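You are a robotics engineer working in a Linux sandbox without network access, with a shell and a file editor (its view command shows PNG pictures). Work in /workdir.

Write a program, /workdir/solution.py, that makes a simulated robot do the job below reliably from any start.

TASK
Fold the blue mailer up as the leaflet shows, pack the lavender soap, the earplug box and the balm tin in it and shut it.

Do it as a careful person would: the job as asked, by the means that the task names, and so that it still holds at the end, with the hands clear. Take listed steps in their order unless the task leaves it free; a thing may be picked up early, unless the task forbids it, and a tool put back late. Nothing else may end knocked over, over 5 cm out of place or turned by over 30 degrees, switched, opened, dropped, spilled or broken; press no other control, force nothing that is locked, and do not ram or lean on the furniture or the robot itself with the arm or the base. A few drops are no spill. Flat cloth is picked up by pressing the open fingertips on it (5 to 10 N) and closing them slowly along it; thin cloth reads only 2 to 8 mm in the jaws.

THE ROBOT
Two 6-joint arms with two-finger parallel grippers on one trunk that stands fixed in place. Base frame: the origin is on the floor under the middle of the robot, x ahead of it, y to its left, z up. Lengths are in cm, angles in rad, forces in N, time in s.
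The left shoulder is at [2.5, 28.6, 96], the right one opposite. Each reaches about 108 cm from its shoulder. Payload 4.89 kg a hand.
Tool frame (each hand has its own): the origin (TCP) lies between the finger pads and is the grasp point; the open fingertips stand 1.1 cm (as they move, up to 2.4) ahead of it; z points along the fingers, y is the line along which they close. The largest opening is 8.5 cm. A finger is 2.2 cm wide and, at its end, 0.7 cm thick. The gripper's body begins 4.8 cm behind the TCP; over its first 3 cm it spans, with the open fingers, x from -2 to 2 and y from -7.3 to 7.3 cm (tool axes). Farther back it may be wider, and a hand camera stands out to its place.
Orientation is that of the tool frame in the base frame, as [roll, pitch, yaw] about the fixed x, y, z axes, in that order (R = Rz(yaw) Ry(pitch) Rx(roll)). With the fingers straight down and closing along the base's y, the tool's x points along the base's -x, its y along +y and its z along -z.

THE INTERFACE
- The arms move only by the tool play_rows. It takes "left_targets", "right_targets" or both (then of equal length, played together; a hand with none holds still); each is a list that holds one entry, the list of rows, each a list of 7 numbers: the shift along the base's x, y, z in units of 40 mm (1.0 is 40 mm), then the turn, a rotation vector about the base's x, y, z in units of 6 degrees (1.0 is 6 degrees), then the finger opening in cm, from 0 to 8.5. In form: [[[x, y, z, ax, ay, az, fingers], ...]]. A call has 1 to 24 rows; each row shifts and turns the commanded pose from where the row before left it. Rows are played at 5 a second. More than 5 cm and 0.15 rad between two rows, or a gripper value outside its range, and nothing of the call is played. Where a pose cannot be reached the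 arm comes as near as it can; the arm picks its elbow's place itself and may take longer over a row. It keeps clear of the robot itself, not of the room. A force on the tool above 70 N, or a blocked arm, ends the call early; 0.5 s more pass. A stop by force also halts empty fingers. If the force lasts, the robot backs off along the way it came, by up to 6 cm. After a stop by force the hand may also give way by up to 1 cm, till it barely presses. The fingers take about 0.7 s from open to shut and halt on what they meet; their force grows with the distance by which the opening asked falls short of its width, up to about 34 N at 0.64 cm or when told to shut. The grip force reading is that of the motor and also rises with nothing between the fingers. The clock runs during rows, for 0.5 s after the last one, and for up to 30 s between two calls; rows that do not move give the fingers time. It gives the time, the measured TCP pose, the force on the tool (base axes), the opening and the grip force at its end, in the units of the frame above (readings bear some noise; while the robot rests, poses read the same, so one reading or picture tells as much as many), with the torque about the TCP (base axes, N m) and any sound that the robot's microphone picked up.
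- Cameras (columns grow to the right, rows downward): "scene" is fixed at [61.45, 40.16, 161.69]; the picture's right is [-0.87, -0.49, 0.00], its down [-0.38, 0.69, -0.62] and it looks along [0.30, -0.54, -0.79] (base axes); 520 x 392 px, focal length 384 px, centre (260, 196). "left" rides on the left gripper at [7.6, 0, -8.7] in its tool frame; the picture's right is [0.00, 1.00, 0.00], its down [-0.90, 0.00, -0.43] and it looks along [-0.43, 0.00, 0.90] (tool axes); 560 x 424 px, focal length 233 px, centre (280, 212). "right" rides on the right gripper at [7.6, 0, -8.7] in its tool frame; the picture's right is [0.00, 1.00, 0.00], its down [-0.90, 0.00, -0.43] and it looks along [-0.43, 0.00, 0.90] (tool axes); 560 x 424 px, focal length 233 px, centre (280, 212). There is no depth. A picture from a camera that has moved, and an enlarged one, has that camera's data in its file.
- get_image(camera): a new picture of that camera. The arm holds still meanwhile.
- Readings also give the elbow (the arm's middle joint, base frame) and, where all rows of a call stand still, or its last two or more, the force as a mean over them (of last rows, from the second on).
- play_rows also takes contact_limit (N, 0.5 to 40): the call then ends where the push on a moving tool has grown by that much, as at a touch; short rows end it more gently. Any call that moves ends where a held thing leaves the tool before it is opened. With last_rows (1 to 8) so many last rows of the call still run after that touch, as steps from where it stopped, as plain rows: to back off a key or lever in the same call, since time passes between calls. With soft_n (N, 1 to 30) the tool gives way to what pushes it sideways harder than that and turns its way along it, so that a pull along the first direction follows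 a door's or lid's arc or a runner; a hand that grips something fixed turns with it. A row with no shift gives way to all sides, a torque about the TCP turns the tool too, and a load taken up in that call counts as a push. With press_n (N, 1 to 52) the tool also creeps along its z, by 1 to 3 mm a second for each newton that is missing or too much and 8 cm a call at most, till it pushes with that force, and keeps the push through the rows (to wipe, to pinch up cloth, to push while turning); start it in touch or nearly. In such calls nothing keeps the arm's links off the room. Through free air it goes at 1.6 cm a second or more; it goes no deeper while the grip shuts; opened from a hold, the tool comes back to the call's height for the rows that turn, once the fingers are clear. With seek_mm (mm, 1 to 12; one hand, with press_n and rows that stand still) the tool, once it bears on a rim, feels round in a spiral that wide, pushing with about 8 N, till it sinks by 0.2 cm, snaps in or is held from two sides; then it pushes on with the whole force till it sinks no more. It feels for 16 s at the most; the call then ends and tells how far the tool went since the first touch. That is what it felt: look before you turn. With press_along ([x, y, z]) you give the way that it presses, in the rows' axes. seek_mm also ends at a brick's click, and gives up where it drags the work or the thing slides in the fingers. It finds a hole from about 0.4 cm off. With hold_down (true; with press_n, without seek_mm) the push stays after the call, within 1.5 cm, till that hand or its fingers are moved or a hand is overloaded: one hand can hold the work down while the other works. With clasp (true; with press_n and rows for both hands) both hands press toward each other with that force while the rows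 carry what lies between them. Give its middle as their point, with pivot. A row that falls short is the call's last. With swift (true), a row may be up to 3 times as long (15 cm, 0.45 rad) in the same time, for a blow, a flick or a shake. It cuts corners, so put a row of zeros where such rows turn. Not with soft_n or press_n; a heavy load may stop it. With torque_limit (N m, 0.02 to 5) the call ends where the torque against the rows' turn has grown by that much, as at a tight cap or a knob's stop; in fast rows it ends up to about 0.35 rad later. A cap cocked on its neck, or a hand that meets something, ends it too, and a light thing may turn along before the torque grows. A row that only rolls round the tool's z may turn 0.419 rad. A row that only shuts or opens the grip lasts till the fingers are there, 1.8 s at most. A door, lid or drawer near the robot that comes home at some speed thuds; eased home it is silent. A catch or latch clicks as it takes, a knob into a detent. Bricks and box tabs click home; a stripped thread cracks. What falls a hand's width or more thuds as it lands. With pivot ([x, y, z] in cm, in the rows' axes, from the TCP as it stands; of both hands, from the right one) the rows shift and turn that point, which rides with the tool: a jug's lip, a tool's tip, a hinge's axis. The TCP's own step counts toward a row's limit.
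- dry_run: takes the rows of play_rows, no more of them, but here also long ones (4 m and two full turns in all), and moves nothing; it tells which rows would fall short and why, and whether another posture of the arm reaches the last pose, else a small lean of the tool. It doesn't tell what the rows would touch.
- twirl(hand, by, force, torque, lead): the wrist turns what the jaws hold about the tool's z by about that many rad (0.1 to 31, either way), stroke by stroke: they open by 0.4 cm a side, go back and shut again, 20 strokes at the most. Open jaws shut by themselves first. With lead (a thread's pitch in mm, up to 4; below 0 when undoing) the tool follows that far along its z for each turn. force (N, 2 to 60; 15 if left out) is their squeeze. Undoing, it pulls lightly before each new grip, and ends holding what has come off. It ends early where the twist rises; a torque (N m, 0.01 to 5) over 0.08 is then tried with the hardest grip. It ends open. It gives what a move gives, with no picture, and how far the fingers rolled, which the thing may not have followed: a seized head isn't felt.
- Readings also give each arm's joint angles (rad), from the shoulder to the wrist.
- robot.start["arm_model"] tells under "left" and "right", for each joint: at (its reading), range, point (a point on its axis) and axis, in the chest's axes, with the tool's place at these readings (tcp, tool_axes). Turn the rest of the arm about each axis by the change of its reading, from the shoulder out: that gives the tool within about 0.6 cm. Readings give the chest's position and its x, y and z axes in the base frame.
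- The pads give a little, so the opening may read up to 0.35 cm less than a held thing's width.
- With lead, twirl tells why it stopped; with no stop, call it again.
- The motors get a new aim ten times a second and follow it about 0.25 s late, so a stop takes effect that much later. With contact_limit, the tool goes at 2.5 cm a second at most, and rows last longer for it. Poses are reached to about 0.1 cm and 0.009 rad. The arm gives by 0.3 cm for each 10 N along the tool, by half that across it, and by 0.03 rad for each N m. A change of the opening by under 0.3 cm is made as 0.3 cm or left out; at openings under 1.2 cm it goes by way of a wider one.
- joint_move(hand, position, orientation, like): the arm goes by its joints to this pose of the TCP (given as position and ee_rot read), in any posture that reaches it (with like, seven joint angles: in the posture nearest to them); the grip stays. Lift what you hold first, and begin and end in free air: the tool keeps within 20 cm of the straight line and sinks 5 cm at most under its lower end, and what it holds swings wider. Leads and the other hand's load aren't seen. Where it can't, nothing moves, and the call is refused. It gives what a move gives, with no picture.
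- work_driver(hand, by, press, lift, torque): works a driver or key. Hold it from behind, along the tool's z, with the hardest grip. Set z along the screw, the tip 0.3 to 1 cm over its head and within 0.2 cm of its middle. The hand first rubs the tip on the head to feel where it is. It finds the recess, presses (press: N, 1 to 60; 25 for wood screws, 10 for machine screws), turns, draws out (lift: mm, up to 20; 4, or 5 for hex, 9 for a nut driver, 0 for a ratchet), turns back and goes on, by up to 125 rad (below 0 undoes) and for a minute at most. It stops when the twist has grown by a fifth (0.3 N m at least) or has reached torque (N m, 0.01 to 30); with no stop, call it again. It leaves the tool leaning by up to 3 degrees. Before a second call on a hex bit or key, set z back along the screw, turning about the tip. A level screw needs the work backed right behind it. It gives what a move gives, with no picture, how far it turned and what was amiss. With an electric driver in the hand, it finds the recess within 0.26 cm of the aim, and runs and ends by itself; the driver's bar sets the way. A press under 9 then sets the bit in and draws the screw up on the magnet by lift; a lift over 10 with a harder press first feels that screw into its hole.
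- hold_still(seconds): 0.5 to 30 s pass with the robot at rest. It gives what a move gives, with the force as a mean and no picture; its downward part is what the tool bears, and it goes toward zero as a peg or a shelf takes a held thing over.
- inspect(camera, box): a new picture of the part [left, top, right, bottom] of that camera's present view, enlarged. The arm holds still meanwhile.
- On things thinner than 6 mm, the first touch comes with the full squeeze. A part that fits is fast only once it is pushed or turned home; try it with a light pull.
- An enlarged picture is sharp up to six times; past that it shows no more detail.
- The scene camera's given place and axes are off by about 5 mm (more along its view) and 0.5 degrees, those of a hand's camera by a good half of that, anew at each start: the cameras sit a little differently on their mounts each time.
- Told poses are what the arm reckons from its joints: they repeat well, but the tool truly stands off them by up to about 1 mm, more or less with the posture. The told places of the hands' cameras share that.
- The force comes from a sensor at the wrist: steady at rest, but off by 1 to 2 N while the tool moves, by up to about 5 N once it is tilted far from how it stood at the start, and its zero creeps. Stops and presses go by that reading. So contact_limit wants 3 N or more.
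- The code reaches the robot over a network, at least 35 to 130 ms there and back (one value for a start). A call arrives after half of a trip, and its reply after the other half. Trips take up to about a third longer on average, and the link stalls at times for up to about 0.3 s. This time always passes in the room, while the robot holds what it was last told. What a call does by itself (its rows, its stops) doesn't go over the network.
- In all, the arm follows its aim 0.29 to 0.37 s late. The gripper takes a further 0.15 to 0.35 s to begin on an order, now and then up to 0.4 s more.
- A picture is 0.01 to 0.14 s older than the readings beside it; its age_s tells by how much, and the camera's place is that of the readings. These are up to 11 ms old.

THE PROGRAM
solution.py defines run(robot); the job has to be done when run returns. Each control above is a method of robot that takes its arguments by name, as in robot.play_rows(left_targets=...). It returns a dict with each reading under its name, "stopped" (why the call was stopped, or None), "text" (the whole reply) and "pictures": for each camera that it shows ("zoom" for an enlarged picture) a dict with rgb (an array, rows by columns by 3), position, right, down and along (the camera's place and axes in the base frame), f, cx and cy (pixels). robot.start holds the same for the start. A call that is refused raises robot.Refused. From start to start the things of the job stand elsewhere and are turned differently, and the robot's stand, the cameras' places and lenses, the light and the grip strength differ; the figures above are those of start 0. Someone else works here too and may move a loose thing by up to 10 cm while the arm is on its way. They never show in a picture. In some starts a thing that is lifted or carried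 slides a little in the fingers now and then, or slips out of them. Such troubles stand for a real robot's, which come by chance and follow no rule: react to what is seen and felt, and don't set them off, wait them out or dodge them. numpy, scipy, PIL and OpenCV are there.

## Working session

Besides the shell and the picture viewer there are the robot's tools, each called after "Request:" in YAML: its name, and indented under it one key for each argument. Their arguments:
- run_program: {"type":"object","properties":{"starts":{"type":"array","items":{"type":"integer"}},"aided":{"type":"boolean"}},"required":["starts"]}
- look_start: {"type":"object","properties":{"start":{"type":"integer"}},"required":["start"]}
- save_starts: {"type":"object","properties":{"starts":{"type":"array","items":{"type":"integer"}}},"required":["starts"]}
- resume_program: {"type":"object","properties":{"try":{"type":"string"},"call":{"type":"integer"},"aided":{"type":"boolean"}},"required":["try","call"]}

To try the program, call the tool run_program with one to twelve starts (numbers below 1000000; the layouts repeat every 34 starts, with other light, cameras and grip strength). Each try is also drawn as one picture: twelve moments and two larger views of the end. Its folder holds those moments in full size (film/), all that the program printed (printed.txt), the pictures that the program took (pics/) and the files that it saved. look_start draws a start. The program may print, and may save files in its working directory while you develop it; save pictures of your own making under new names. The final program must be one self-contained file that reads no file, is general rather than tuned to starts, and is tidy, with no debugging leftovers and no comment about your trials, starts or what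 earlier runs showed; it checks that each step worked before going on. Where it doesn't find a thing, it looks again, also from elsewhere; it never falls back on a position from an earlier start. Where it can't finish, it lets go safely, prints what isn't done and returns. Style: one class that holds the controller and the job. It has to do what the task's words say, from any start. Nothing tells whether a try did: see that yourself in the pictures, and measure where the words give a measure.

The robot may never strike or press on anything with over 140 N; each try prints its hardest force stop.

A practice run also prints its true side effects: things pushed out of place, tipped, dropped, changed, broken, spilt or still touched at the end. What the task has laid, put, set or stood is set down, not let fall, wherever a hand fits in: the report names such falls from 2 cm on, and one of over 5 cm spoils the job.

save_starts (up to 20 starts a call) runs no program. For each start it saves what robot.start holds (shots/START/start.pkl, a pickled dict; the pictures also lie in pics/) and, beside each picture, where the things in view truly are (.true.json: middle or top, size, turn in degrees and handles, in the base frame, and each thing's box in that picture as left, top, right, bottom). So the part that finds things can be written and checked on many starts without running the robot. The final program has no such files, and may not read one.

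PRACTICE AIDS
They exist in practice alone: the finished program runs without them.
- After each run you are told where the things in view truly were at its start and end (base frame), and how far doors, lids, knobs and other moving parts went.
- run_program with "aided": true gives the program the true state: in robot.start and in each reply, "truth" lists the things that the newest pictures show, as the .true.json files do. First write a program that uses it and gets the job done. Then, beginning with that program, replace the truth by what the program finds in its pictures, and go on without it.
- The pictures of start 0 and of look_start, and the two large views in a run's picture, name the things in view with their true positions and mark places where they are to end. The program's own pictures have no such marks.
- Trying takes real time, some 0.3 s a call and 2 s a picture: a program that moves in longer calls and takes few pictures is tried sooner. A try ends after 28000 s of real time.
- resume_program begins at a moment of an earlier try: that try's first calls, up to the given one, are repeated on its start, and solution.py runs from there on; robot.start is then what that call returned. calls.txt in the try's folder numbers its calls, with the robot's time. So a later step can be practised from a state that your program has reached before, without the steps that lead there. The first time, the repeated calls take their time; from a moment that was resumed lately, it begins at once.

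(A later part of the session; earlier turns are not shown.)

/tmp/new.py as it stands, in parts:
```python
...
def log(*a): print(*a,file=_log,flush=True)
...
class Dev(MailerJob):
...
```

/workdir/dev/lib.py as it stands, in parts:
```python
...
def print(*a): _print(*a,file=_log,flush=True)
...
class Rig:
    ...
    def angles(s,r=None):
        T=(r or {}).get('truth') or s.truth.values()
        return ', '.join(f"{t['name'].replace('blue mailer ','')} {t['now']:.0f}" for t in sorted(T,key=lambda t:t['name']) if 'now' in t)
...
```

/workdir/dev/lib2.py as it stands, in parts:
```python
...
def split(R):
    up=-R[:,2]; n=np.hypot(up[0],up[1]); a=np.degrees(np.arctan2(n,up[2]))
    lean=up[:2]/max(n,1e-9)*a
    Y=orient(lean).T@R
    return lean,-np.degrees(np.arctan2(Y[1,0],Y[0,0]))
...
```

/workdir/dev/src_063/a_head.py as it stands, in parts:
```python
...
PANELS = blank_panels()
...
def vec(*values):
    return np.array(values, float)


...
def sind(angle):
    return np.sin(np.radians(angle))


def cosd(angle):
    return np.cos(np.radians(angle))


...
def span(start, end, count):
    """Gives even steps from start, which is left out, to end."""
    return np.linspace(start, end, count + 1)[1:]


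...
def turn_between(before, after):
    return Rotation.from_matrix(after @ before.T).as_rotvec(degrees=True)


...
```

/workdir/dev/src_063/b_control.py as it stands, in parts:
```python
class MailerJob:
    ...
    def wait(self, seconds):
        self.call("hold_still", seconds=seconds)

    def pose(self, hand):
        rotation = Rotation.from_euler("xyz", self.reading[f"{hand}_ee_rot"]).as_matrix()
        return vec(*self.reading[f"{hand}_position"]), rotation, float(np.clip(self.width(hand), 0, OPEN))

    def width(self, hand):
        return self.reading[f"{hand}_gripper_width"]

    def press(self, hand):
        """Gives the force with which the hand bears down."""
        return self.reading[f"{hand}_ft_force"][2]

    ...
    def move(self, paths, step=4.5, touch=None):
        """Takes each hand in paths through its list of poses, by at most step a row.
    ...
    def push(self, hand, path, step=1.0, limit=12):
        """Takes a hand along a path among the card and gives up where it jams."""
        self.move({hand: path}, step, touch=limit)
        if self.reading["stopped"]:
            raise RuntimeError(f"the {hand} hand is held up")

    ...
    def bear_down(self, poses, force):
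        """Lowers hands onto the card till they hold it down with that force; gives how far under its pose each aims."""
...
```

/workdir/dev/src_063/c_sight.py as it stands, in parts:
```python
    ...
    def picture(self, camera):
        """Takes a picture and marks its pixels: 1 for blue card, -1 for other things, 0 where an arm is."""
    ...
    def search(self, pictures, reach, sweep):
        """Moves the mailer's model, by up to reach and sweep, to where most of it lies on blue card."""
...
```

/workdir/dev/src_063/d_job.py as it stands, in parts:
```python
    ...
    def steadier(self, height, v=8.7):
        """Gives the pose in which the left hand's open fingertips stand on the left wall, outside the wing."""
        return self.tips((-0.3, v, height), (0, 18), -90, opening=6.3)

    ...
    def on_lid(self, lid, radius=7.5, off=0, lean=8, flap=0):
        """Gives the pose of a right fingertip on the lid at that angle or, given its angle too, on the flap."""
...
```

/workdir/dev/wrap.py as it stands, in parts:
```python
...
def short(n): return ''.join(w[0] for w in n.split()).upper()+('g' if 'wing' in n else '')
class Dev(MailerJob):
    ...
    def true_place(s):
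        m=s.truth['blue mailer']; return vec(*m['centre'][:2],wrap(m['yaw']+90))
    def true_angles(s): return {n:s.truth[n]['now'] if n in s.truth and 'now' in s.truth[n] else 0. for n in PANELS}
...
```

View /workdir/view/a.png

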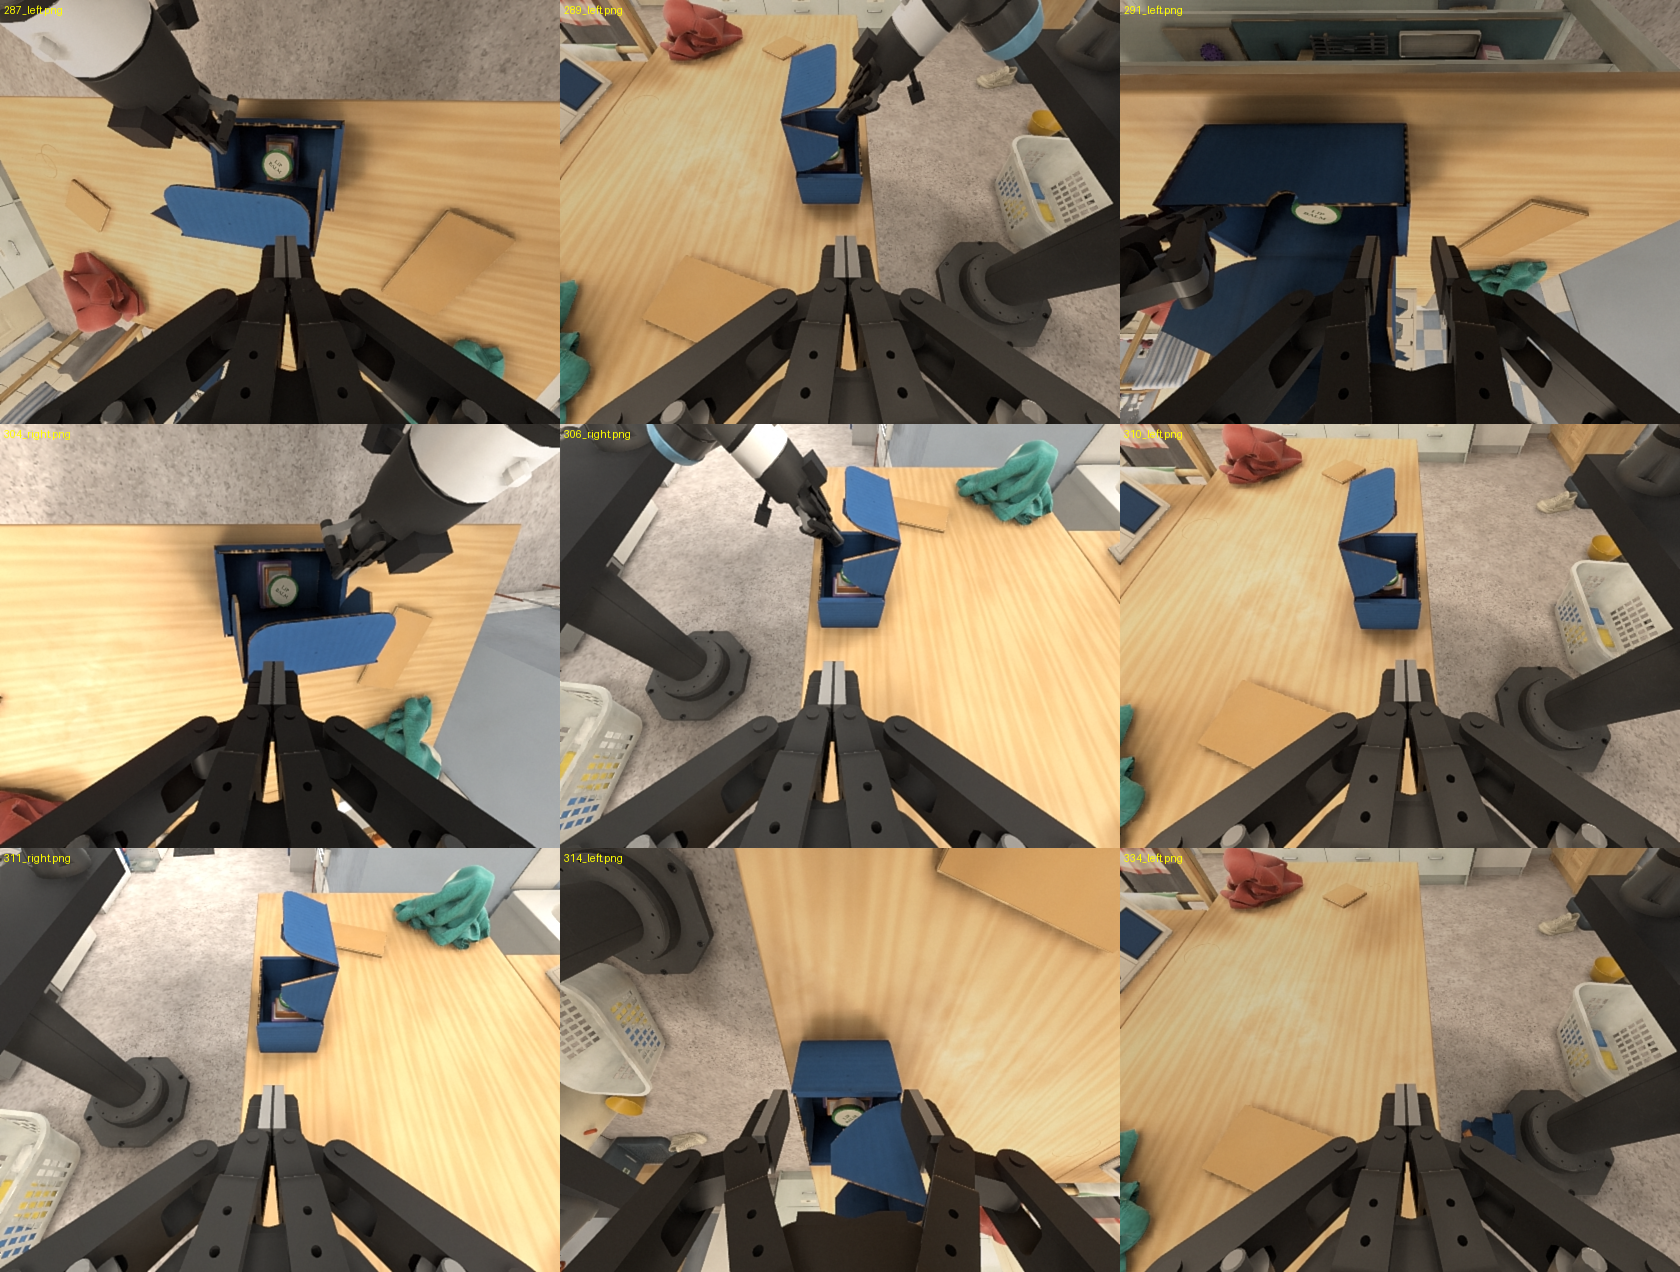

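```bash
cd /workdir && for r in runs/063_start*; do python3 - $r <<'EOF'
import sys
L=[l.split() for l in open(sys.argv[1]+'/calls.txt')]
L=[(int(a),float(b),d) for a,b,c,d in L]
if '570' in sys.argv[1]: i=[k for k,x in enumerate(L) if x[0]==274][0]
else:
    im=[k for k,x in enumerate(L) if x[2]=='get_image']; i=im[-5]
print(sys.argv[1][-3:], L[i][0], ' '.join('%s%.1f'%(L[k][2][0],L[k][1]-L[k-1][1]) for k in range(i,i+15)))
EOF
done; cat runs/063_start570/pics/314_left.json
```

```text
545 276 g0.1 p1.6 p2.1 p1.9 p1.7 p1.0 p2.1 p5.9 h3.6 p4.2 p3.9 p3.3 g0.1 p1.2 p3.2
546 316 g0.0 p1.5 p2.1 p1.8 p2.3 p1.5 p2.2 p5.8 h3.5 p4.2 p3.8 p3.1 g0.1 p1.1 p3.2
549 273 g0.0 p1.6 p2.1 p1.7 p2.6 p0.9 p0.9 p2.2 p5.8 h3.6 p4.1 p3.9 p3.1 g0.1 p1.1
552 274 g0.1 p1.6 p2.1 p1.8 p1.8 p0.9 p2.2 p5.9 h3.6 p4.2 p4.0 p3.3 g0.1 p1.3 p3.2
556 316 g0.0 p1.6 p2.1 p1.8 p2.4 p0.9 p2.3 p5.9 h3.5 p4.2 p3.9 p3.3 g0.1 p1.1 p3.3
558 261 g0.1 p1.5 p2.1 p1.8 p1.7 p0.9 p2.1 p5.9 h3.5 p4.1 p3.9 p3.1 g0.1 p1.1 p3.2
561 273 g0.1 p1.6 p2.1 p1.7 p2.3 p2.0 p5.9 h3.5 p4.2 p3.9 p3.1 g0.0 p1.1 p3.2 p1.3
563 284 g0.0 p1.5 p2.1 p1.7 p2.5 p0.8 p2.1 p5.8 h3.6 p4.0 p3.9 p3.2 g0.1 p1.1 p3.1
566 262 g0.1 p1.5 p2.2 p1.7 p2.5 p0.9 p2.2 p5.9 h3.5 p4.1 p4.0 p3.3 g0.0 p1.2 p3.2
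568 273 g0.1 p1.7 p2.2 p1.7 p1.7 p0.9 p2.8 p5.8 h3.6 p4.1 p3.9 p3.2 g0.1 p1.1 p3.2
570 274 g0.0 p1.6 p2.1 p1.7 p2.4 p2.9 p0.9 p5.9 h3.5 p4.2 p1.7 p1.5 p3.9 p1.7 p1.5
571 320 g0.0 p1.6 p2.1 p1.8 p2.5 p1.6 p2.2 p5.9 h3.6 p4.1 p4.0 p3.1 g0.1 p1.2 p3.2
{"position": [69.78, 15.77, 95.5], "right": [1.0, -0.0102, 0.0005], "down": [-0.0077, -0.724, 0.6897], "along": [-0.0067, -0.6897, -0.7241], "f": 232.6, "cx": 280.0, "cy": 212.0, "age_s": 0.075}
```

```bash
cd /workdir && cat > dev/shut_head.py <<'EOF'
def setup(robot):
    s=Dev(robot)
    s.angles=dict.fromkeys(PANELS,90.); s.angles.update({'lid':0,'flap':72})
    p,R,_=s.pose('left'); s.place=np.zeros(3)
    p0,R0,_=s.steadier(14,15); s.place[2]=turn_between(R0,R)[2]
    p0,R0,_=s.steadier(14,15); s.place[:2]+=(p-p0)[:2]
    log('place',s.place,'dz',(p-p0)[2],'turn err',turn_between(R0,R))
    s.edge=s.place[0]-8; s.goods={}
    s.aim['left']=(*s.aim['left'][:2],6.3); s.aim['right']=(*s.aim['right'][:2],0)
    return s
def fine(s,tag):
    d=s.true_place()-s.place; m=s.truth['blue mailer']
    log(f'#{s.n} {tag} d %.2f %.2f %.1f'%tuple(d),'z %.2f'%m['centre'][2],'L',np.round(s.reading['left_ft_force'],1),'T',s.reading['left_torque'],'w',s.width('left'),'g',s.reading['left_grip_force'],
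        'off',np.round(s.pose('left')[0]-s.aim['left'][0],2),' '.join(f'{short(n)}={a:.1f}' for n,a in s.true_angles().items() if n in('left outer wall','left wall top','left inner wall','left wing','lid','front wall','back wall')))
EOF
cat dev/shut_head.py - <<'EOF' | dev/mk2.sh
def run(robot):
    s=setup(robot); s.picture('right'); fine(s,'start')
    s.move({"left": [s.steadier(5, 10.5)]}, 3); fine(s,'beside')
    s.place = s.place - 0.4 * vec(-sind(s.place[2]), cosd(s.place[2]), 0)
    s.push("left", [s.steadier(5, 9.5)], 0.2); fine(s,'squared')
    s.move({"left": [s.steadier(5, 10.2), s.steadier(9.2, 10.2), s.steadier(9.2)]}, 1.5); fine(s,'above')
    s.bear_down({"left": s.steadier(6.9)}, 20); fine(s,'held')
    s.picture('left'); s.picture('right'); fine(s,'pics')
    s.move({"right": [s.on_lid(0, 16, 1.5), s.on_lid(0, 7.5, 1.5)]}); fine(s,'right there')
    s.picture('left'); s.picture('scene')
    for i in range(3): s.wait(1); fine(s,'wait')
    for lid in span(0,79,7):
        s.push('right',[s.on_lid(lid)]); fine(s,'lid %.0f'%lid)
        if s.press('left')<6: break
    s.picture('left'); s.picture('scene')
EOF
```

```text
(no output)
```

Request:
resume_program:
  try: "063_start570"
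  call: 274
  aided: true

```text
start 570: the program ran to its end; ended at 605 s after 22 calls; force stops 0; side effects: post lid is still touched; post left roll is still touched; picture: runs/064_start570/film.png
truly, at the start (base frame, cm): blue mailer middle [74.5, -19.3, 74.1], turned -108.0 degrees; lavender soap middle [90.4, 14.8, 75.8], turned 71.0 degrees; blue mailer inside top [74.8, -19.4, 74.3], turned -108.0 degrees; earplug box middle [82.1, 17.7, 75.7], turned 71.0 degrees; balm tin middle [84.8, -56.5, 75.7], turned 52.0 degrees; blue mailer right inner wall middle [68.0, -38.7, 74.1], turned to 0.0 degrees (shut 90.0, open 0.0); blue mailer right wall top middle [69.3, -34.8, 74.1], turned to 0.0 degrees (shut 90.0, open 0.0); blue mailer right front ear middle [62.8, -26.2, 74.1], turned to -0.0 degrees (shut 90.0, open 0.0); blue mailer right outer wall middle [70.6, -30.9, 74.1], turned to -0.0 degrees (shut 90.0, open 0.0); blue mailer left front ear middle [69.3, -6.7, 74.1], turned to -0.0 degrees (shut 90.0, open 0.0); blue mailer right back ear middle [79.6, -31.8, 74.1], turned to -0.0 degrees (shut 90.0, open 0.0); blue mailer front wall middle [66.0, -16.5, 74.1], turned to 0.0 degrees (shut 90.0, open 0.0); blue mailer left inner wall middle [80.9, 0.1, 74.2], turned to -0.0 degrees (shut 90.0, open 0.0); blue mailer left wall top middle [79.6, -3.7, 74.2], turned to 0.0 degrees (shut 90.0, open 0.0); blue mailer left outer wall middle [78.3, -7.7, 74.2], turned to 0.0 degrees (shut 90.0, open 0.0); long cork mat middle [86.4, 16.2, 74.4], turned 161.0 degrees
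truly, at the end (base frame, cm): blue mailer left wall top middle [70.1, -2.3, 81.8], turned to 91.9 degrees (shut 90.0, open 0.0); blue mailer lid middle [70.1, -10.2, 83.0], turned to 76.0 degrees (shut 90.0, open 0.0); blue mailer left lid wing middle [69.7, -3.1, 80.2], turned to 91.1 degrees (shut 90.0, open 0.0); blue mailer left outer wall middle [70.1, -1.9, 78.0], turned to 90.3 degrees (shut 90.0, open 0.0); blue mailer tuck flap middle [63.5, -10.1, 81.1], turned to 72.0 degrees (shut 90.0, open 0.0); blue mailer front wall middle [64.9, -10.2, 78.0], turned to 90.4 degrees (shut 90.0, open 0.0); blue mailer right wall top middle [69.9, -18.2, 81.8], turned to 91.5 degrees (shut 90.0, open 0.0); blue mailer right lid wing middle [69.5, -17.4, 80.2], turned to 91.0 degrees (shut 90.0, open 0.0); blue mailer back wall middle [75.1, -10.3, 78.0], turned to 91.0 degrees (shut 90.0, open 0.0); blue mailer right outer wall middle [69.9, -18.6, 78.0], turned to 89.7 degrees (shut 90.0, open 0.0); long cork mat middle [86.4, 16.2, 74.4], turned 161.0 degrees
truly, parts that move: blue mailer right inner wall turns from 90 (shut) to 0 (open) degrees: 0 at the start, 0 to 110.3 on the way, 87.9 at the end; blue mailer right wall top turns from 90 (shut) to 0 (open) degrees: 0 at the start, 0 to 98.8 on the way, 91.5 at the end; blue mailer right front ear turns from 90 (shut) to 0 (open) degrees: -0 at the start, -1.6 to 172 on the way, 89.5 at the end; blue mailer right outer wall turns from 90 (shut) to 0 (open) degrees: -0 at the start, -0 to 90.3 on the way, 89.7 at the end; blue mailer left front ear turns from 90 (shut) to 0 (open) degrees: -0 at the start, -1.6 to 165.8 on the way, 90 at the end; blue mailer right back ear turns from 90 (shut) to 0 (open) degrees: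 -0 at the start, -1.7 to 166.9 on the way, 89.5 at the end; blue mailer front wall turns from 90 (shut) to 0 (open) degrees: 0 at the start, -6.8 to 135.2 on the way, 90.4 at the end; blue mailer left inner wall turns from 90 (shut) to 0 (open) degrees: -0 at the start, -0 to 109.2 on the way, 87.6 at the end
```

```bash
cd /workdir && r=$(ls -d runs/* | tail -1) && echo $r && cat $r/log.txt; ls $r/pics | grep png; cp dev/final_063.py solution.py
```

```text
runs/064_start570
place [69.8  -9.68 -0.63] dz -0.039673744525416055 turn err [-0.22  0.03 -0.  ]
#1 start d 0.10 -0.02 0.6 z 74.10 L [-0.9 -0.1  0. ] T [0.0, -0.11, 0.06] w 6.36 g 0.1 off [0. 0. 0.] FW=90.4 BW=89.4 L=-1.1 LWg=91.1 LOW=89.7 LWT=91.8 LIW=87.6
#2 beside d 0.10 -0.02 0.6 z 74.10 L [-0.6  0.4  0.8] T [-0.04, -0.06, 0.04] w 6.36 g 0.1 off [-0.04 -0.    0.02] FW=90.4 BW=89.4 L=-1.1 LWg=91.1 LOW=89.7 LWT=91.8 LIW=87.6
#3 squared d 0.11 -0.02 0.6 z 74.10 L [-0.8  1.4  0.8] T [-0.09, -0.08, 0.05] w 6.36 g 0.1 off [ 0.02 -0.01 -0.01] FW=90.4 BW=89.4 L=-1.1 LWg=91.1 LOW=89.7 LWT=91.8 LIW=87.6
#4 above d 0.11 -0.02 0.6 z 74.10 L [-1.1  0.1 -0.5] T [-0.05, -0.13, 0.06] w 6.36 g 0.0 off [-0.02  0.02  0.01] FW=90.4 BW=89.4 L=-1.1 LWg=91.1 LOW=89.7 LWT=91.8 LIW=87.6
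#5 t=588 held | F=72 LWg=91 RWg=91 | d 0.2 -0.1 -0 | L -4 2 18 w6.89 R -0 1 -1 w0.00
#5 held d 0.21 -0.12 -0.4 z 74.10 L [-3.5  1.5 18. ] T [-0.19, 0.34, -0.04] w 6.89 g 11.6 off [0.04 0.01 0.6 ] FW=90.4 BW=89.5 L=-0.8 LWg=91.1 LOW=90.3 LWT=91.9 LIW=87.6
#7 pics d 0.21 -0.12 -0.4 z 74.10 L [-3.5  1.5 18. ] T [-0.19, 0.34, -0.04] w 6.89 g 11.6 off [0.04 0.01 0.6 ] FW=90.4 BW=89.5 L=-0.8 LWg=91.1 LOW=90.3 LWT=91.9 LIW=87.6
#8 right there d 0.21 -0.12 -0.4 z 74.10 L [-2.8  1.5 15.3] T [-0.15, 0.13, 0.02] w 6.31 g 5.0 off [0.05 0.04 0.75] FW=90.4 BW=89.5 L=-0.8 LWg=91.1 LOW=90.3 LWT=91.9 LIW=87.6
#11 wait d 0.21 -0.12 -0.4 z 74.10 L [-2.9  1.8 15.7] T [-0.23, 0.16, 0.01] w 6.31 g 4.3 off [0.05 0.04 0.75] FW=90.4 BW=89.5 L=-0.8 LWg=91.1 LOW=90.3 LWT=91.9 LIW=87.6
#12 wait d 0.21 -0.12 -0.4 z 74.10 L [-3.4  1.3 16. ] T [-0.15, 0.07, 0.04] w 6.31 g 4.7 off [0.05 0.04 0.75] FW=90.4 BW=89.5 L=-0.8 LWg=91.1 LOW=90.3 LWT=91.9 LIW=87.6
#13 wait d 0.21 -0.12 -0.4 z 74.10 L [-2.8  1.4 15.9] T [-0.17, 0.16, 0.01] w 6.31 g 4.2 off [0.05 0.03 0.75] FW=90.4 BW=89.5 L=-0.8 LWg=91.1 LOW=90.3 LWT=91.9 LIW=87.6
#14 lid 11 d 0.21 -0.12 -0.4 z 74.10 L [-3.1  1.8 15.9] T [-0.22, 0.1, 0.02] w 6.31 g 4.6 off [0.06 0.03 0.75] FW=90.4 BW=91.0 L=9.6 LWg=91.1 LOW=90.3 LWT=91.9 LIW=87.6
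#15 lid 23 d 0.21 -0.12 -0.4 z 74.10 L [-3.   1.4 16.2] T [-0.16, 0.11, -0.05] w 6.31 g 4.6 off [0.05 0.03 0.75] FW=90.4 BW=91.0 L=20.3 LWg=91.1 LOW=90.3 LWT=91.9 LIW=87.6
#16 lid 34 d 0.21 -0.12 -0.4 z 74.10 L [-3.2  1.4 15.8] T [-0.19, 0.12, -0.03] w 6.31 g 4.7 off [0.05 0.03 0.75] FW=90.4 BW=91.0 L=31.7 LWg=91.1 LOW=90.3 LWT=91.9 LIW=87.6
#17 lid 45 d 0.21 -0.12 -0.4 z 74.10 L [-3.   1.6 16.5] T [-0.19, 0.15, -0.06] w 6.31 g 4.5 off [0.05 0.03 0.75] FW=90.4 BW=91.0 L=42.8 LWg=91.1 LOW=90.3 LWT=91.9 LIW=87.6
#18 lid 56 d 0.21 -0.12 -0.4 z 74.10 L [-2.9  1.2 15.8] T [-0.17, 0.13, -0.06] w 6.31 g 4.8 off [0.05 0.03 0.75] FW=90.4 BW=91.0 L=53.6 LWg=91.1 LOW=90.3 LWT=91.9 LIW=87.6
#19 lid 68 d 0.21 -0.12 -0.4 z 74.10 L [-2.8  1.2 15.9] T [-0.16, 0.16, -0.05] w 6.31 g 4.5 off [0.05 0.03 0.75] FW=90.4 BW=91.0 L=64.6 LWg=91.1 LOW=90.3 LWT=91.9 LIW=87.6
#20 lid 79 d 0.21 -0.12 -0.4 z 74.10 L [-2.8  1.4 15.4] T [-0.2, 0.13, -0.06] w 6.31 g 4.1 off [0.05 0.03 0.75] FW=90.4 BW=91.0 L=76.0 LWg=91.1 LOW=90.3 LWT=91.9 LIW=87.6
315_left.png
316_right.png
322_left.png
323_right.png
325_left.png
326_scene.png
337_left.png
338_scene.png
```

```bash
cd /workdir && cat dev/shut_head.py - <<'EOF' | dev/mk2.sh
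def run(robot):
    s=setup(robot)
    s.move({"left": [s.steadier(5, 10.5)]}, 3); fine(s,'beside')
    s.place = s.place - 0.4 * vec(-sind(s.place[2]), cosd(s.place[2]), 0)
    s.push("left", [s.steadier(5, 9.5)], 0.2); fine(s,'squared')
    s.move({"left": [s.steadier(5, 10.2), s.steadier(9.2, 10.2), s.steadier(9.2)]}, 1.5); fine(s,'above')
    s.bear_down({"left": s.steadier(6.9)}, 20); fine(s,'held')
    s.move({"right": [s.on_lid(0, 16, 1.5), s.on_lid(0, 7.5, 1.5)]}); fine(s,'right there')
    log(s.reading['text'])
    s.picture('left'); s.picture('scene')
    for i in range(2): s.wait(1); fine(s,'wait')
    for lid in span(0,79,7):
        s.push('right',[s.on_lid(lid)]); fine(s,'lid %.0f'%lid)
        if s.press('left')<6: break
    s.picture('left'); s.picture('scene')
EOF
```

```text
(no output)
```

Request:
resume_program:
  try: "063_start570"
  call: 274
  aided: true

```text
start 570: the program ran to its end; ended at 605 s after 19 calls; force stops 0; side effects: post lid is still touched; post left side is still touched; post left roll is still touched; picture: runs/065_start570/film.png
truly, at the start (base frame, cm): blue mailer middle [74.5, -19.3, 74.1], turned -108.0 degrees; lavender soap middle [90.4, 14.8, 75.8], turned 71.0 degrees; blue mailer inside top [74.8, -19.4, 74.3], turned -108.0 degrees; earplug box middle [82.1, 17.7, 75.7], turned 71.0 degrees; balm tin middle [84.8, -56.5, 75.7], turned 52.0 degrees; blue mailer right inner wall middle [68.0, -38.7, 74.1], turned to 0.0 degrees (shut 90.0, open 0.0); blue mailer right wall top middle [69.3, -34.8, 74.1], turned to 0.0 degrees (shut 90.0, open 0.0); blue mailer right front ear middle [62.8, -26.2, 74.1], turned to -0.0 degrees (shut 90.0, open 0.0); blue mailer right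 outer wall middle [70.6, -30.9, 74.1], turned to -0.0 degrees (shut 90.0, open 0.0); blue mailer left front ear middle [69.3, -6.7, 74.1], turned to -0.0 degrees (shut 90.0, open 0.0); blue mailer right back ear middle [79.6, -31.8, 74.1], turned to -0.0 degrees (shut 90.0, open 0.0); blue mailer front wall middle [66.0, -16.5, 74.1], turned to 0.0 degrees (shut 90.0, open 0.0); blue mailer left inner wall middle [80.9, 0.1, 74.2], turned to -0.0 degrees (shut 90.0, open 0.0); blue mailer left wall top middle [79.6, -3.7, 74.2], turned to 0.0 degrees (shut 90.0, open 0.0); blue mailer left outer wall middle [78.3, -7.7, 74.2], turned to 0.0 degrees (shut 90.0, open 0.0); long cork mat middle [86.4, 16.2, 74.4], turned 161.0 degrees
truly, at the end (base frame, cm): blue mailer left wall top middle [70.2, -2.2, 81.8], turned to 91.9 degrees (shut 90.0, open 0.0); blue mailer left lid wing middle [69.8, -3.0, 80.1], turned to 91.1 degrees (shut 90.0, open 0.0); blue mailer lid middle [70.2, -10.2, 82.9], turned to 76.4 degrees (shut 90.0, open 0.0); blue mailer left outer wall middle [70.2, -1.9, 78.0], turned to 90.0 degrees (shut 90.0, open 0.0); blue mailer tuck flap middle [63.5, -10.1, 81.0], turned to 72.0 degrees (shut 90.0, open 0.0); blue mailer front wall middle [64.9, -10.1, 78.0], turned to 90.4 degrees (shut 90.0, open 0.0); blue mailer right wall top middle [69.9, -18.2, 81.8], turned to 91.5 degrees (shut 90.0, open 0.0); blue mailer right lid wing middle [69.6, -17.3, 80.2], turned to 91.0 degrees (shut 90.0, open 0.0); blue mailer back wall middle [75.1, -10.3, 78.0], turned to 91.0 degrees (shut 90.0, open 0.0); blue mailer right outer wall middle [69.9, -18.5, 78.0], turned to 89.7 degrees (shut 90.0, open 0.0); long cork mat middle [86.4, 16.2, 74.4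], turned 161.0 degrees
truly, parts that move: blue mailer right inner wall turns from 90 (shut) to 0 (open) degrees: 0 at the start, 0 to 87.9 on the way, 87.9 at the end; blue mailer right wall top turns from 90 (shut) to 0 (open) degrees: 0 at the start, 0 to 91.6 on the way, 91.5 at the end; blue mailer right front ear turns from 90 (shut) to 0 (open) degrees: -0 at the start, -0 to -0 on the way, -0 at the end; blue mailer right outer wall turns from 90 (shut) to 0 (open) degrees: -0 at the start, -0 to 89.7 on the way, 89.7 at the end; blue mailer left front ear turns from 90 (shut) to 0 (open) degrees: -0 at the start, -0 to -0 on the way, -0 at the end; blue mailer right back ear turns from 90 (shut) to 0 (open) degrees: -0 at the start, -0 to 89.5 on the way, 89.5 at the end; blue mailer front wall turns from 90 (shut) to 0 (open) degrees: 0 at the start, 0 to 90.4 on the way, 90.4 at the end; blue mailer left inner wall turns from 90 (shut) to 0 (open) degrees: -0 at the start, -0 to 87.7 on the way, 87.6 at the end
```

```bash
cd /workdir && r=$(ls -d runs/* | tail -1) && echo $r && cut -c1-260 $r/log.txt; cat $r/calls.txt | tail -20; ls $r/pics | grep png; cp dev/final_063.py solution.py
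```

```text
runs/065_start570
place [69.79 -9.66 -0.63] dz -0.02967374452541094 turn err [-0.22  0.03 -0.  ]
#1 beside d 0.11 -0.04 0.6 z 74.10 L [-0.8  0.4  0.4] T [-0.04, -0.08, 0.05] w 6.36 g 0.0 off [-0.02 -0.06  0.02] FW=90.4 BW=89.4 L=-1.1 LWg=91.1 LOW=89.7 LWT=91.8 LIW=87.6
#2 squared d 0.12 -0.04 0.6 z 74.10 L [-0.8  1.2  0.5] T [-0.1, -0.09, 0.05] w 6.36 g 0.0 off [ 0.03 -0.    0.01] FW=90.4 BW=89.5 L=-1.1 LWg=91.1 LOW=89.7 LWT=91.8 LIW=87.7
#3 above d 0.12 -0.04 0.6 z 74.10 L [-0.6  0.4 -0.4] T [-0.1, -0.06, 0.03] w 6.36 g 0.1 off [ 0.   -0.02  0.04] FW=90.4 BW=89.5 L=-1.1 LWg=91.1 LOW=89.7 LWT=91.8 LIW=87.7
#4 t=587 held | F=72 LWg=91 RWg=91 | d 0.2 -0.1 -0 | L -2 1 14 w6.45 R 0 1 -0 w0.00
#5 t=589 held | F=72 LWg=91 RWg=91 | d 0.2 -0.1 -0 | L -3 1 20 w6.49 R -0 1 -0 w0.00
#5 held d 0.22 -0.14 -0.4 z 74.10 L [-3.   0.6 20. ] T [-0.26, -0.02, 0.1] w 6.49 g 6.9 off [ 0.07 -0.04  0.99] FW=90.4 BW=89.5 L=-1.0 LWg=91.1 LOW=90.2 LWT=91.8 LIW=87.6
#6 right there d 0.22 -0.14 -0.4 z 74.10 L [-2.5  0.3 20.1] T [-0.23, 0.09, 0.04] w 6.49 g 7.7 off [ 0.08 -0.01  0.99] FW=90.4 BW=89.5 L=-0.9 LWg=91.1 LOW=90.0 LWT=91.9 LIW=87.6
t: 590.9
left_position: [69.67, -0.81, 83.31]
left_ee_rot: [3.138, 0.325, 1.56]
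left_ft_force: [-2.5, 0.3, 20.1]
left_torque: [-0.23, 0.09, 0.04]
left_gripper_width: 6.49
left_grip_force: 7.7
left_joint angles: [0.318, 0.752, 0.0, 1.412, 2.267, 1.262, -1.246]
left_elbow: [33.31, 32.3, 126.99]
right_position: [78.0, -9.11, 91.72]
right_ee_rot: [2.931, -0.138, -3.14]
right_ft_force: [-0.4, 1.3, 0.1]
right_torque: [-0.17, -0.06, 0.01]
right_gripper_width: 0.0
right_grip_force: 32.8
right_joint angles: [0.187, 0.819, 0.0, 0.981, 1.703, 1.339, 0.187]
right_elbow: [36.39, -35.61, 124.99]
right joints allow a turn about the tool's z of: [2.793, -3.142]
chest position: [-0.02, -0.02, 96.01]
chest axes: [[1.0, 0.0001, 0.0005], [-0.0001, 1.0, 0.0], [-0.0005, 0.0, 1.0]]
#9 wait d 0.22 -0.14 -0.4 z 74.10 L [-2.2  0.6 20.4] T [-0.22, 0.14, 0.02] w 6.49 g 7.7 off [ 0.08 -0.02  0.99] FW=90.4 BW=89.5 L=-0.9 LWg=91.1 LOW=90.0 LWT=91.9 LIW=87.6
#10 wait d 0.22 -0.14 -0.4 z 74.10 L [-2.2  0.6 20.5] T [-0.24, 0.15, 0.02] w 6.49 g 7.2 off [ 0.08 -0.02  0.99] FW=90.4 BW=89.5 L=-0.9 LWg=91.1 LOW=90.0 LWT=91.9 LIW=87.6
#11 lid 11 d 0.22 -0.14 -0.4 z 74.10 L [-2.2  0.5 20.5] T [-0.21, 0.1, 0.04] w 6.49 g 7.5 off [ 0.08 -0.02  0.99] FW=90.4 BW=91.0 L=10.5 LWg=91.1 LOW=90.0 LWT=91.9 LIW=87.6
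#12 lid 23 d 0.22 -0.14 -0.4 z 74.20 L [-2.7  0.3 20.8] T [-0.16, 0.06, 0.01] w 6.49 g 7.0 off [ 0.08 -0.02  0.99] FW=90.4 BW=91.0 L=21.0 LWg=91.1 LOW=90.0 LWT=91.9 LIW=87.6
#13 lid 34 d 0.22 -0.14 -0.4 z 74.10 L [-2.5  0.  20.6] T [-0.15, 0.08, 0.0] w 6.49 g 6.8 off [ 0.08 -0.02  0.99] FW=90.4 BW=91.0 L=31.9 LWg=91.1 LOW=90.0 LWT=91.9 LIW=87.6
#14 lid 45 d 0.22 -0.14 -0.4 z 74.10 L [-2.1  0.4 20.7] T [-0.21, 0.14, -0.02] w 6.49 g 7.3 off [ 0.08 -0.02  0.99] FW=90.4 BW=91.0 L=43.4 LWg=91.1 LOW=90.0 LWT=91.9 LIW=87.6
#15 lid 56 d 0.22 -0.14 -0.4 z 74.10 L [-2.5  0.2 20.7] T [-0.19, 0.09, -0.02] w 6.49 g 7.0 off [ 0.08 -0.02  0.99] FW=90.4 BW=91.0 L=53.9 LWg=91.1 LOW=90.0 LWT=91.9 LIW=87.6
#16 lid 68 d 0.22 -0.14 -0.4 z 74.10 L [-2.3  0.1 20.5] T [-0.16, 0.1, -0.02] w 6.49 g 6.9 off [ 0.08 -0.02  0.99] FW=90.4 BW=91.0 L=64.8 LWg=91.1 LOW=90.0 LWT=91.9 LIW=87.6
#17 lid 79 d 0.22 -0.14 -0.4 z 74.10 L [-2.6  0.1 20.5] T [-0.17, 0.07, -0.03] w 6.49 g 7.1 off [ 0.08 -0.02  0.99] FW=90.4 BW=91.0 L=76.4 LWg=91.1 LOW=90.0 LWT=91.9 LIW=87.6
274 579.4 s get_image
275 581.0 s play_rows
276 583.1 s play_rows
277 584.8 s play_rows
278 587.1 s play_rows
279 588.7 s play_rows
280 590.9 s play_rows
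281 591.0 s get_image
282 591.1 s get_image
283 592.7 s hold_still
284 594.3 s hold_still
285 596.2 s play_rows
286 597.5 s play_rows
287 598.9 s play_rows
288 600.2 s play_rows
289 601.6 s play_rows
290 603.0 s play_rows
291 604.4 s play_rows
292 604.5 s get_image
293 604.6 s get_image
316_left.png
323_left.png
324_scene.png
334_left.png
335_scene.png
```

```bash
cd /workdir && cat dev/shut_head.py - <<'EOF' | dev/mk2.sh
def run(robot):
    s=Dev(robot)
    s.angles=dict.fromkeys(PANELS,90.); s.angles.update({'lid':0,'flap':72})
    s.place=vec(69.79,-10.06,-0.63); s.edge=61.8; s.goods={}
    s.aim['left']=(*s.aim['left'][:2],6.3); s.aim['right']=(*s.aim['right'][:2],0)
    log(robot.start.get('text')); log('stopped',robot.start.get('stopped'))
    log('wanted',s.steadier(6.9)[0],'is',s.pose('left')[0], 'right wanted',s.on_lid(0,7.5,1.5)[0])
    s.picture('left'); s.picture('right'); s.picture('scene'); fine(s,'start')
    s.move({"right": [s.on_lid(0, 7.5, 1.5)]}); fine(s,'right there')
    for i in range(2): s.wait(1); fine(s,'wait')
    for lid in span(0,79,7)[:2]:
        s.push('right',[s.on_lid(lid)]); fine(s,'lid %.0f'%lid)
    s.picture('left'); s.picture('scene')
EOF
```

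```text
(no output)
```

Request:
resume_program:
  try: "063_start570"
  call: 279
  aided: true

```text
start 570: the program ran to its end; ended at 598 s after 10 calls; force stops 0; side effects: post lid is still touched; picture: runs/066_start570/film.png
truly, at the start (base frame, cm): blue mailer middle [74.5, -19.3, 74.1], turned -108.0 degrees; lavender soap middle [90.4, 14.8, 75.8], turned 71.0 degrees; blue mailer inside top [74.8, -19.4, 74.3], turned -108.0 degrees; earplug box middle [82.1, 17.7, 75.7], turned 71.0 degrees; balm tin middle [84.8, -56.5, 75.7], turned 52.0 degrees; blue mailer right inner wall middle [68.0, -38.7, 74.1], turned to 0.0 degrees (shut 90.0, open 0.0); blue mailer right wall top middle [69.3, -34.8, 74.1], turned to 0.0 degrees (shut 90.0, open 0.0); blue mailer right front ear middle [62.8, -26.2, 74.1], turned to -0.0 degrees (shut 90.0, open 0.0); blue mailer right outer wall middle [70.6, -30.9, 74.1], turned to -0.0 degrees (shut 90.0, open 0.0); blue mailer left front ear middle [69.3, -6.7, 74.1], turned to -0.0 degrees (shut 90.0, open 0.0); blue mailer right back ear middle [79.6, -31.8, 74.1], turned to -0.0 degrees (shut 90.0, open 0.0); blue mailer front wall middle [66.0, -16.5, 74.1], turned to 0.0 degrees (shut 90.0, open 0.0); blue mailer left inner wall middle [80.9, 0.1, 74.2], turned to -0.0 degrees (shut 90.0, open 0.0); blue mailer left wall top middle [79.6, -3.7, 74.2], turned to 0.0 degrees (shut 90.0, open 0.0); blue mailer left outer wall middle [78.3, -7.7, 74.2], turned to 0.0 degrees (shut 90.0, open 0.0); long cork mat middle [86.4, 16.2, 74.4], turned 161.0 degrees
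truly, at the end (base frame, cm): blue mailer middle [67.7, -10.3, 74.1], turned -88.0 degrees; earplug box middle [68.1, -10.3, 76.9], turned 1.0 degrees; balm tin middle [68.1, -10.1, 78.6], turned 54.0 degrees; blue mailer left wall top middle [67.4, -2.3, 81.8], turned to 91.8 degrees (shut 90.0, open 0.0); blue mailer left lid wing middle [69.2, -3.1, 86.5], turned to 91.0 degrees (shut 90.0, open 0.0); blue mailer lid middle [72.3, -10.1, 86.8], turned to 4.0 degrees (shut 90.0, open 0.0); blue mailer tuck flap middle [68.4, -10.3, 92.6], turned to 72.0 degrees (shut 90.0, open 0.0); blue mailer left outer wall middle [67.4, -1.9, 78.0], turned to 89.7 degrees (shut 90.0, open 0.0); blue mailer back wall middle [72.8, -10.1, 78.0], turned to 91.0 degrees (shut 90.0, open 0.0); blue mailer front wall middle [62.6, -10.5, 78.0], turned to 90.4 degrees (shut 90.0, open 0.0); blue mailer right inner wall middle [67.9, -17.9, 78.1], turned to 87.9 degrees (shut 90.0, open 0.0); blue mailer right front ear middle [65.1, -18.4, 77.8], turned to 89.5 degrees (shut 90.0, open 0.0); long cork mat middle [86.4, 16.2, 74.4], turned 161.0 degrees
truly, parts that move: blue mailer right inner wall turns from 90 (shut) to 0 (open) degrees: 0 at the start, 0 to 87.9 on the way, 87.9 at the end; blue mailer right wall top turns from 90 (shut) to 0 (open) degrees: 0 at the start, 0 to 91.6 on the way, 91.5 at the end; blue mailer right front ear turns from 90 (shut) to 0 (open) degrees: -0 at the start, -0 to 89.5 on the way, 89.5 at the end; blue mailer right outer wall turns from 90 (shut) to 0 (open) degrees: -0 at the start, -0 to -0 on the way, -0 at the end; blue mailer left front ear turns from 90 (shut) to 0 (open) degrees: -0 at the start, -0 to -0 on the way, -0 at the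 end; blue mailer right back ear turns from 90 (shut) to 0 (open) degrees: -0 at the start, -0 to -0 on the way, -0 at the end; blue mailer front wall turns from 90 (shut) to 0 (open) degrees: 0 at the start, 0 to 90.4 on the way, 90.4 at the end; blue mailer left inner wall turns from 90 (shut) to 0 (open) degrees: -0 at the start, -0 to 87.6 on the way, 87.6 at the end
```

```bash
cd /workdir && r=$(ls -d runs/* | tail -1) && echo $r && cut -c1-260 $r/log.txt; ls $r/pics | grep png; cp dev/final_063.py solution.py
```

```text
runs/066_start570
t: 590.1
left_position: [69.66, -0.77, 83.5]
left_ee_rot: [-3.141, 0.326, 1.56]
left_ft_force: [-0.3, 0.4, 0.3]
left_torque: [-0.06, -0.05, 0.03]
left_gripper_width: 6.36
left_grip_force: 0.1
left_joint angles: [0.318, 0.749, 0.0, 1.412, 2.262, 1.26, -1.248]
left_elbow: [33.31, 32.28, 127.21]
right_position: [78.17, -9.06, 91.68]
right_ee_rot: [2.931, -0.14, -3.131]
right_ft_force: [0.8, 1.4, 0.4]
right_torque: [-0.17, 0.07, 0.06]
right_gripper_width: 0.0
right_grip_force: 33.3
right_joint angles: [0.187, 0.826, 0.0, 0.97, 1.695, 1.339, 0.18]
right_elbow: [36.5, -35.51, 124.8]
right joints allow a turn about the tool's z of: [2.793, -3.142]
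chest position: [0.03, -0.03, 96.01]
chest axes: [[1.0, 0.0, -0.0001], [0.0, 1.0, 0.0001], [0.0001, -0.0001, 1.0]]
stopped in row 7 (left hand): the held thing left the tool; the commanded pose is now the measured one
stopped stopped in row 7 (left hand): the held thing left the tool; the commanded pose is now the measured one
wanted [69.59 -0.8  82.63] is [69.66 -0.77 83.5 ] right wanted [78.03 -9.15 91.73]
#3 start d 0.31 -0.14 -0.4 z 74.10 L [-0.3  0.4  0.3] T [-0.06, -0.05, 0.03] w 6.36 g 0.1 off [0. 0. 0.] FW=90.4 BW=89.5 L=-0.9 LWg=91.1 LOW=89.7 LWT=91.8 LIW=87.6
#4 right there d 0.31 -0.14 -0.4 z 74.10 L [-0.4  0.5  0. ] T [-0.09, -0.04, 0.03] w 6.36 g 0.1 off [0.03 0.   0.04] FW=90.4 BW=89.5 L=-0.9 LWg=91.1 LOW=89.7 LWT=91.8 LIW=87.6
#5 wait d 0.31 -0.14 -0.4 z 74.10 L [-0.2  0.9  0.1] T [-0.13, -0.02, 0.03] w 6.36 g 0.1 off [0.03 0.   0.03] FW=90.4 BW=89.5 L=-0.9 LWg=91.1 LOW=89.7 LWT=91.8 LIW=87.6
#6 wait d 0.31 -0.14 -0.4 z 74.10 L [-0.5  0.4 -0.1] T [-0.07, -0.05, 0.04] w 6.36 g 0.0 off [0.03 0.   0.03] FW=90.4 BW=89.5 L=-0.9 LWg=91.1 LOW=89.7 LWT=91.8 LIW=87.6
#7 lid 11 d -0.79 -0.14 0.6 z 74.10 L [-0.5  0.2  0. ] T [-0.05, -0.07, 0.04] w 6.36 g 0.1 off [0.03 0.   0.03] FW=90.4 BW=90.8 L=3.5 LWg=91.0 LOW=89.7 LWT=91.8 LIW=87.6
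#8 lid 23 d -2.09 -0.24 2.6 z 74.20 L [-0.4  0.4  0.2] T [-0.07, -0.05, 0.03] w 6.36 g 0.1 off [0.03 0.   0.03] FW=90.4 BW=91.0 L=4.0 LWg=91.0 LOW=89.7 LWT=91.8 LIW=87.6
323_left.png
324_right.png
325_scene.png
331_left.png
332_scene.png
```

```bash
cd /workdir
ls runs/*/log.txt | wc -l; python3 - <<'EOF'
import glob,re,collections
c=collections.Counter(); ex={}
for f in sorted(glob.glob('/workdir/runs/0[3-6]*/log.txt')):
    L=open(f).read().split('\n'); step=''
    for i,l in enumerate(L):
        if l.startswith('=='): step=l.split()[1]
        if 'left the tool' in l:
            h=re.search(r'\((\w+) hand\)',l)
            prev=[x for x in L[max(0,i-4):i] if x.startswith('#')][-1:]; nxt=[x for x in L[i:i+5] if x.startswith('#')][:1]
            tag=lambda x: re.sub(r'#\d+ (t=\d+ )?','',x[0]).split('|')[0].split(' OW')[0][:18] if x else ''
            key=(step,h and h[1],tag(prev)[:10],tag(nxt)[:10]); c[key]+=1; ex[key]=(f[14:26],prev and prev[0][-60:],nxt and nxt[0][-60:])
for k,v in c.most_common(25): print(v,k,ex[k])
print()
for tag in ('lid over','creased','steered','tucked','pressed'):
    v=[]
    for f in sorted(glob.glob('/workdir/runs/0[4-6]*/log.txt')):
        for l in open(f):
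            if re.match(r'#\d+ t=\d+ '+tag,l):
                m=re.search(r'\| L (\S+) (\S+) (\S+) w',l); v.append(int(m[3]))
    print(tag,len(v),sorted(v))
EOF
```

```text
98
23 ('shut', 'left', 'pressed ', 'look FW=88') ('051_start240', 'g=91 RWg=90 | d 0.0 -0.1 -0 | L -1 -0 18 w6.43 R 0 0 3 w0.00', 'g=91 RWg=90 | d 0.1 -0.0 -0 | L 1 0 -1 w0.00 R 1 -2 -0 w0.00')
9 ('lock_left_side', 'left', 'rolled ', 'pinched') ('053_start363', 'T=88 RIW=92 | d -0.1 -0.0 0 | L -0 -1 2 w3.37 R 1 -0 9 w0.92', ' -2 0 w0.92 g16 | other -1 3 1 w0.92 g18 | d -0.20 -0.01 0.0')
9 ('lock_right_side', 'right', 'rolled ', 'pinched') ('053_start363', ' RWT=99 RIW=52 | d 0.0 0.1 0 | L -0 -1 0 w0.26 R 0 2 2 w3.27', '0 2 0 w0.92 g17 | other -0 -2 0 w0.33 g29 | d 0.03 -0.03 0.1')
4 ('lock_right_side', 'right', 'eased ', 'rolled ') ('044_start205', '#106 t=248 eased |  | L 1 0 -1 w0.32 R -0 -0 2 w7.08', '#108 t=254 rolled |  | L -0 -2 -0 w0.32 R 1 2 0 w3.32')
2 ('shut', 'left', 'pressed ', 'look FW=92') ('037_start10/', 'W=95 RWg=91 | d -0.0 0.1 -0 | L -2 0 17 w6.51 R 0 -0 1 w0.00', 'IW=95 RWg=91 | d -0.0 0.1 -0 | L 1 -1 0 w0.00 R 1 0 -0 w0.00')
2 ('pack', 'right', 'gripped ', 'TROUBLE th') ('060_start232', 'ipped |  | d -0.0 -0.1 -0 | L -1 0 -1 w0.00 R -1 -1 -1 w4.08', 'd out |  | d -0.0 -0.1 -0 | L -1 0 -1 w0.00 R -1 -1 -1 w3.84')
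2 ('', 'left', '', 'start d 0.') ('066_start570', [], '] FW=90.4 BW=89.5 L=-0.9 LWg=91.1 LOW=89.7 LWT=91.8 LIW=87.6')
1 ('step', 'right', 'astride ', 'seated ') ('032_start21/', 'T=83 RIW=85 | d 0.3 -0.0 0 | L 0 -3 -0 w0.32 R -0 6 16 w2.16', 'RWT=93 RIW=86 | d 0.3 0.1 0 | L 0 -1 -1 w0.32 R 0 -1 3 w1.28')
1 ('step', 'left', 'held ', '') ('035_start4/l', '=85 RWg=86 | d 0.0 -0.0 0 | L -2 -1 15 w6.48 R -1 0 -0 w0.00', [])
1 ('step', 'left', 'pressed ', 'look FW=90') ('036_start4/l', 'Wg=91 RWg=90 | d 0.0 -0.0 -0 | L -2 0 18 w6.44 R 0 0 4 w0.00', '=91 RWg=90 | d 0.0 -0.0 0 | L 1 -2 -3 w0.00 R -1 -0 -1 w0.00')
1 ('shut', 'left', 'pressed ', 'look FW=87') ('037_start23/', 'g=92 RWg=91 | d 0.1 -0.0 -0 | L -3 -0 18 w6.46 R 0 0 3 w0.00', 'Wg=92 RWg=91 | d 0.1 -0.0 -0 | L 0 -1 1 w0.00 R 1 -0 1 w0.00')
1 ('shut', 'left', 'pressed ', 'look FW=90') ('037_start33/', 'g=90 RWg=91 | d 0.0 -0.2 -1 | L -3 0 16 w6.43 R 1 -0 2 w0.00', '90 RWg=91 | d 0.1 -0.2 -1 | L -2 -0 -3 w0.00 R 3 -0 -1 w0.00')
1 ('lock_left_side', 'left', 'side up ', 'rolled ') ('037_start7/l', 'T=89 RIW=91 | d 0.1 0.1 -2 | L -3 8 -1 w0.00 R 2 -4 10 w0.97', 'WT=90 RIW=91 | d -0.1 0.1 -2 | L -1 -1 2 w3.19 R 0 2 0 w0.91')
1 ('shut', 'left', 'held ', 'lid over ') ('045_start220', 'IW=95 RWg=90 | d 0.3 -0.3 -1 | L -2 1 10 w6.40 R 0 1 0 w0.00', 'IW=95 RWg=90 | d -0.7 -0.7 -5 | L -1 1 1 w6.29 R 1 2 2 w0.00')
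1 ('shut', 'left', 'TROUBLE th', 'look FW=88') ('045_start220', ' LWT=85 RWg=90 | d 1.2 -0.2 1 | L 0 1 3 w6.29 R -0 0 1 w0.00', 'WT=85 RWg=90 | d 0.0 -0.2 -1 | L -0 1 -2 w0.00 R 2 3 2 w0.00')
1 ('pack', 'left', 'gripped ', 'TROUBLE th') ('060_start232', '14 gripped |  | d -0.0 -0.1 0 | L 0 0 -0 w4.80 R 0 0 1 w0.00', 'ipped out |  | d -0.0 -0.1 0 | L -0 0 0 w4.39 R -0 0 1 w0.00')
1 ('pack', 'left', 'held ', 'TROUBLE a ') ('062_start232', '626 held |  | d 0.1 0.6 0 | L 0 -4 38 w4.01 R -2 -0 16 w3.05', 'red one |  | d -0.7 -0.5 0 | L 0 -6 -1 w1.51 R -1 6 -1 w2.21')
1 ('pack', 'right', 'TROUBLE a ', '') ('062_start232', 'red one |  | d -0.7 -0.5 0 | L 0 -6 -1 w1.51 R -1 6 -1 w2.21', [])

lid over 26 [1, 10, 12, 12, 13, 14, 16, 16, 16, 16, 17, 17, 17, 18, 18, 19, 19, 19, 19, 20, 20, 20, 21, 21, 21, 22]
creased 26 [1, 10, 12, 13, 13, 14, 16, 16, 16, 17, 17, 17, 18, 18, 18, 19, 19, 19, 20, 20, 20, 21, 21, 22, 22, 22]
steered 25 [1, 9, 10, 12, 14, 16, 16, 16, 16, 16, 17, 17, 18, 18, 18, 19, 19, 20, 20, 20, 20, 21, 21, 21, 22]
tucked 25 [1, 10, 10, 13, 13, 16, 16, 16, 16, 17, 17, 17, 18, 18, 19, 19, 19, 20, 20, 20, 20, 21, 21, 21, 22]
pressed 25 [0, 10, 10, 13, 13, 16, 16, 16, 16, 16, 16, 17, 18, 18, 18, 19, 19, 20, 20, 20, 20, 21, 21, 21, 22]
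```

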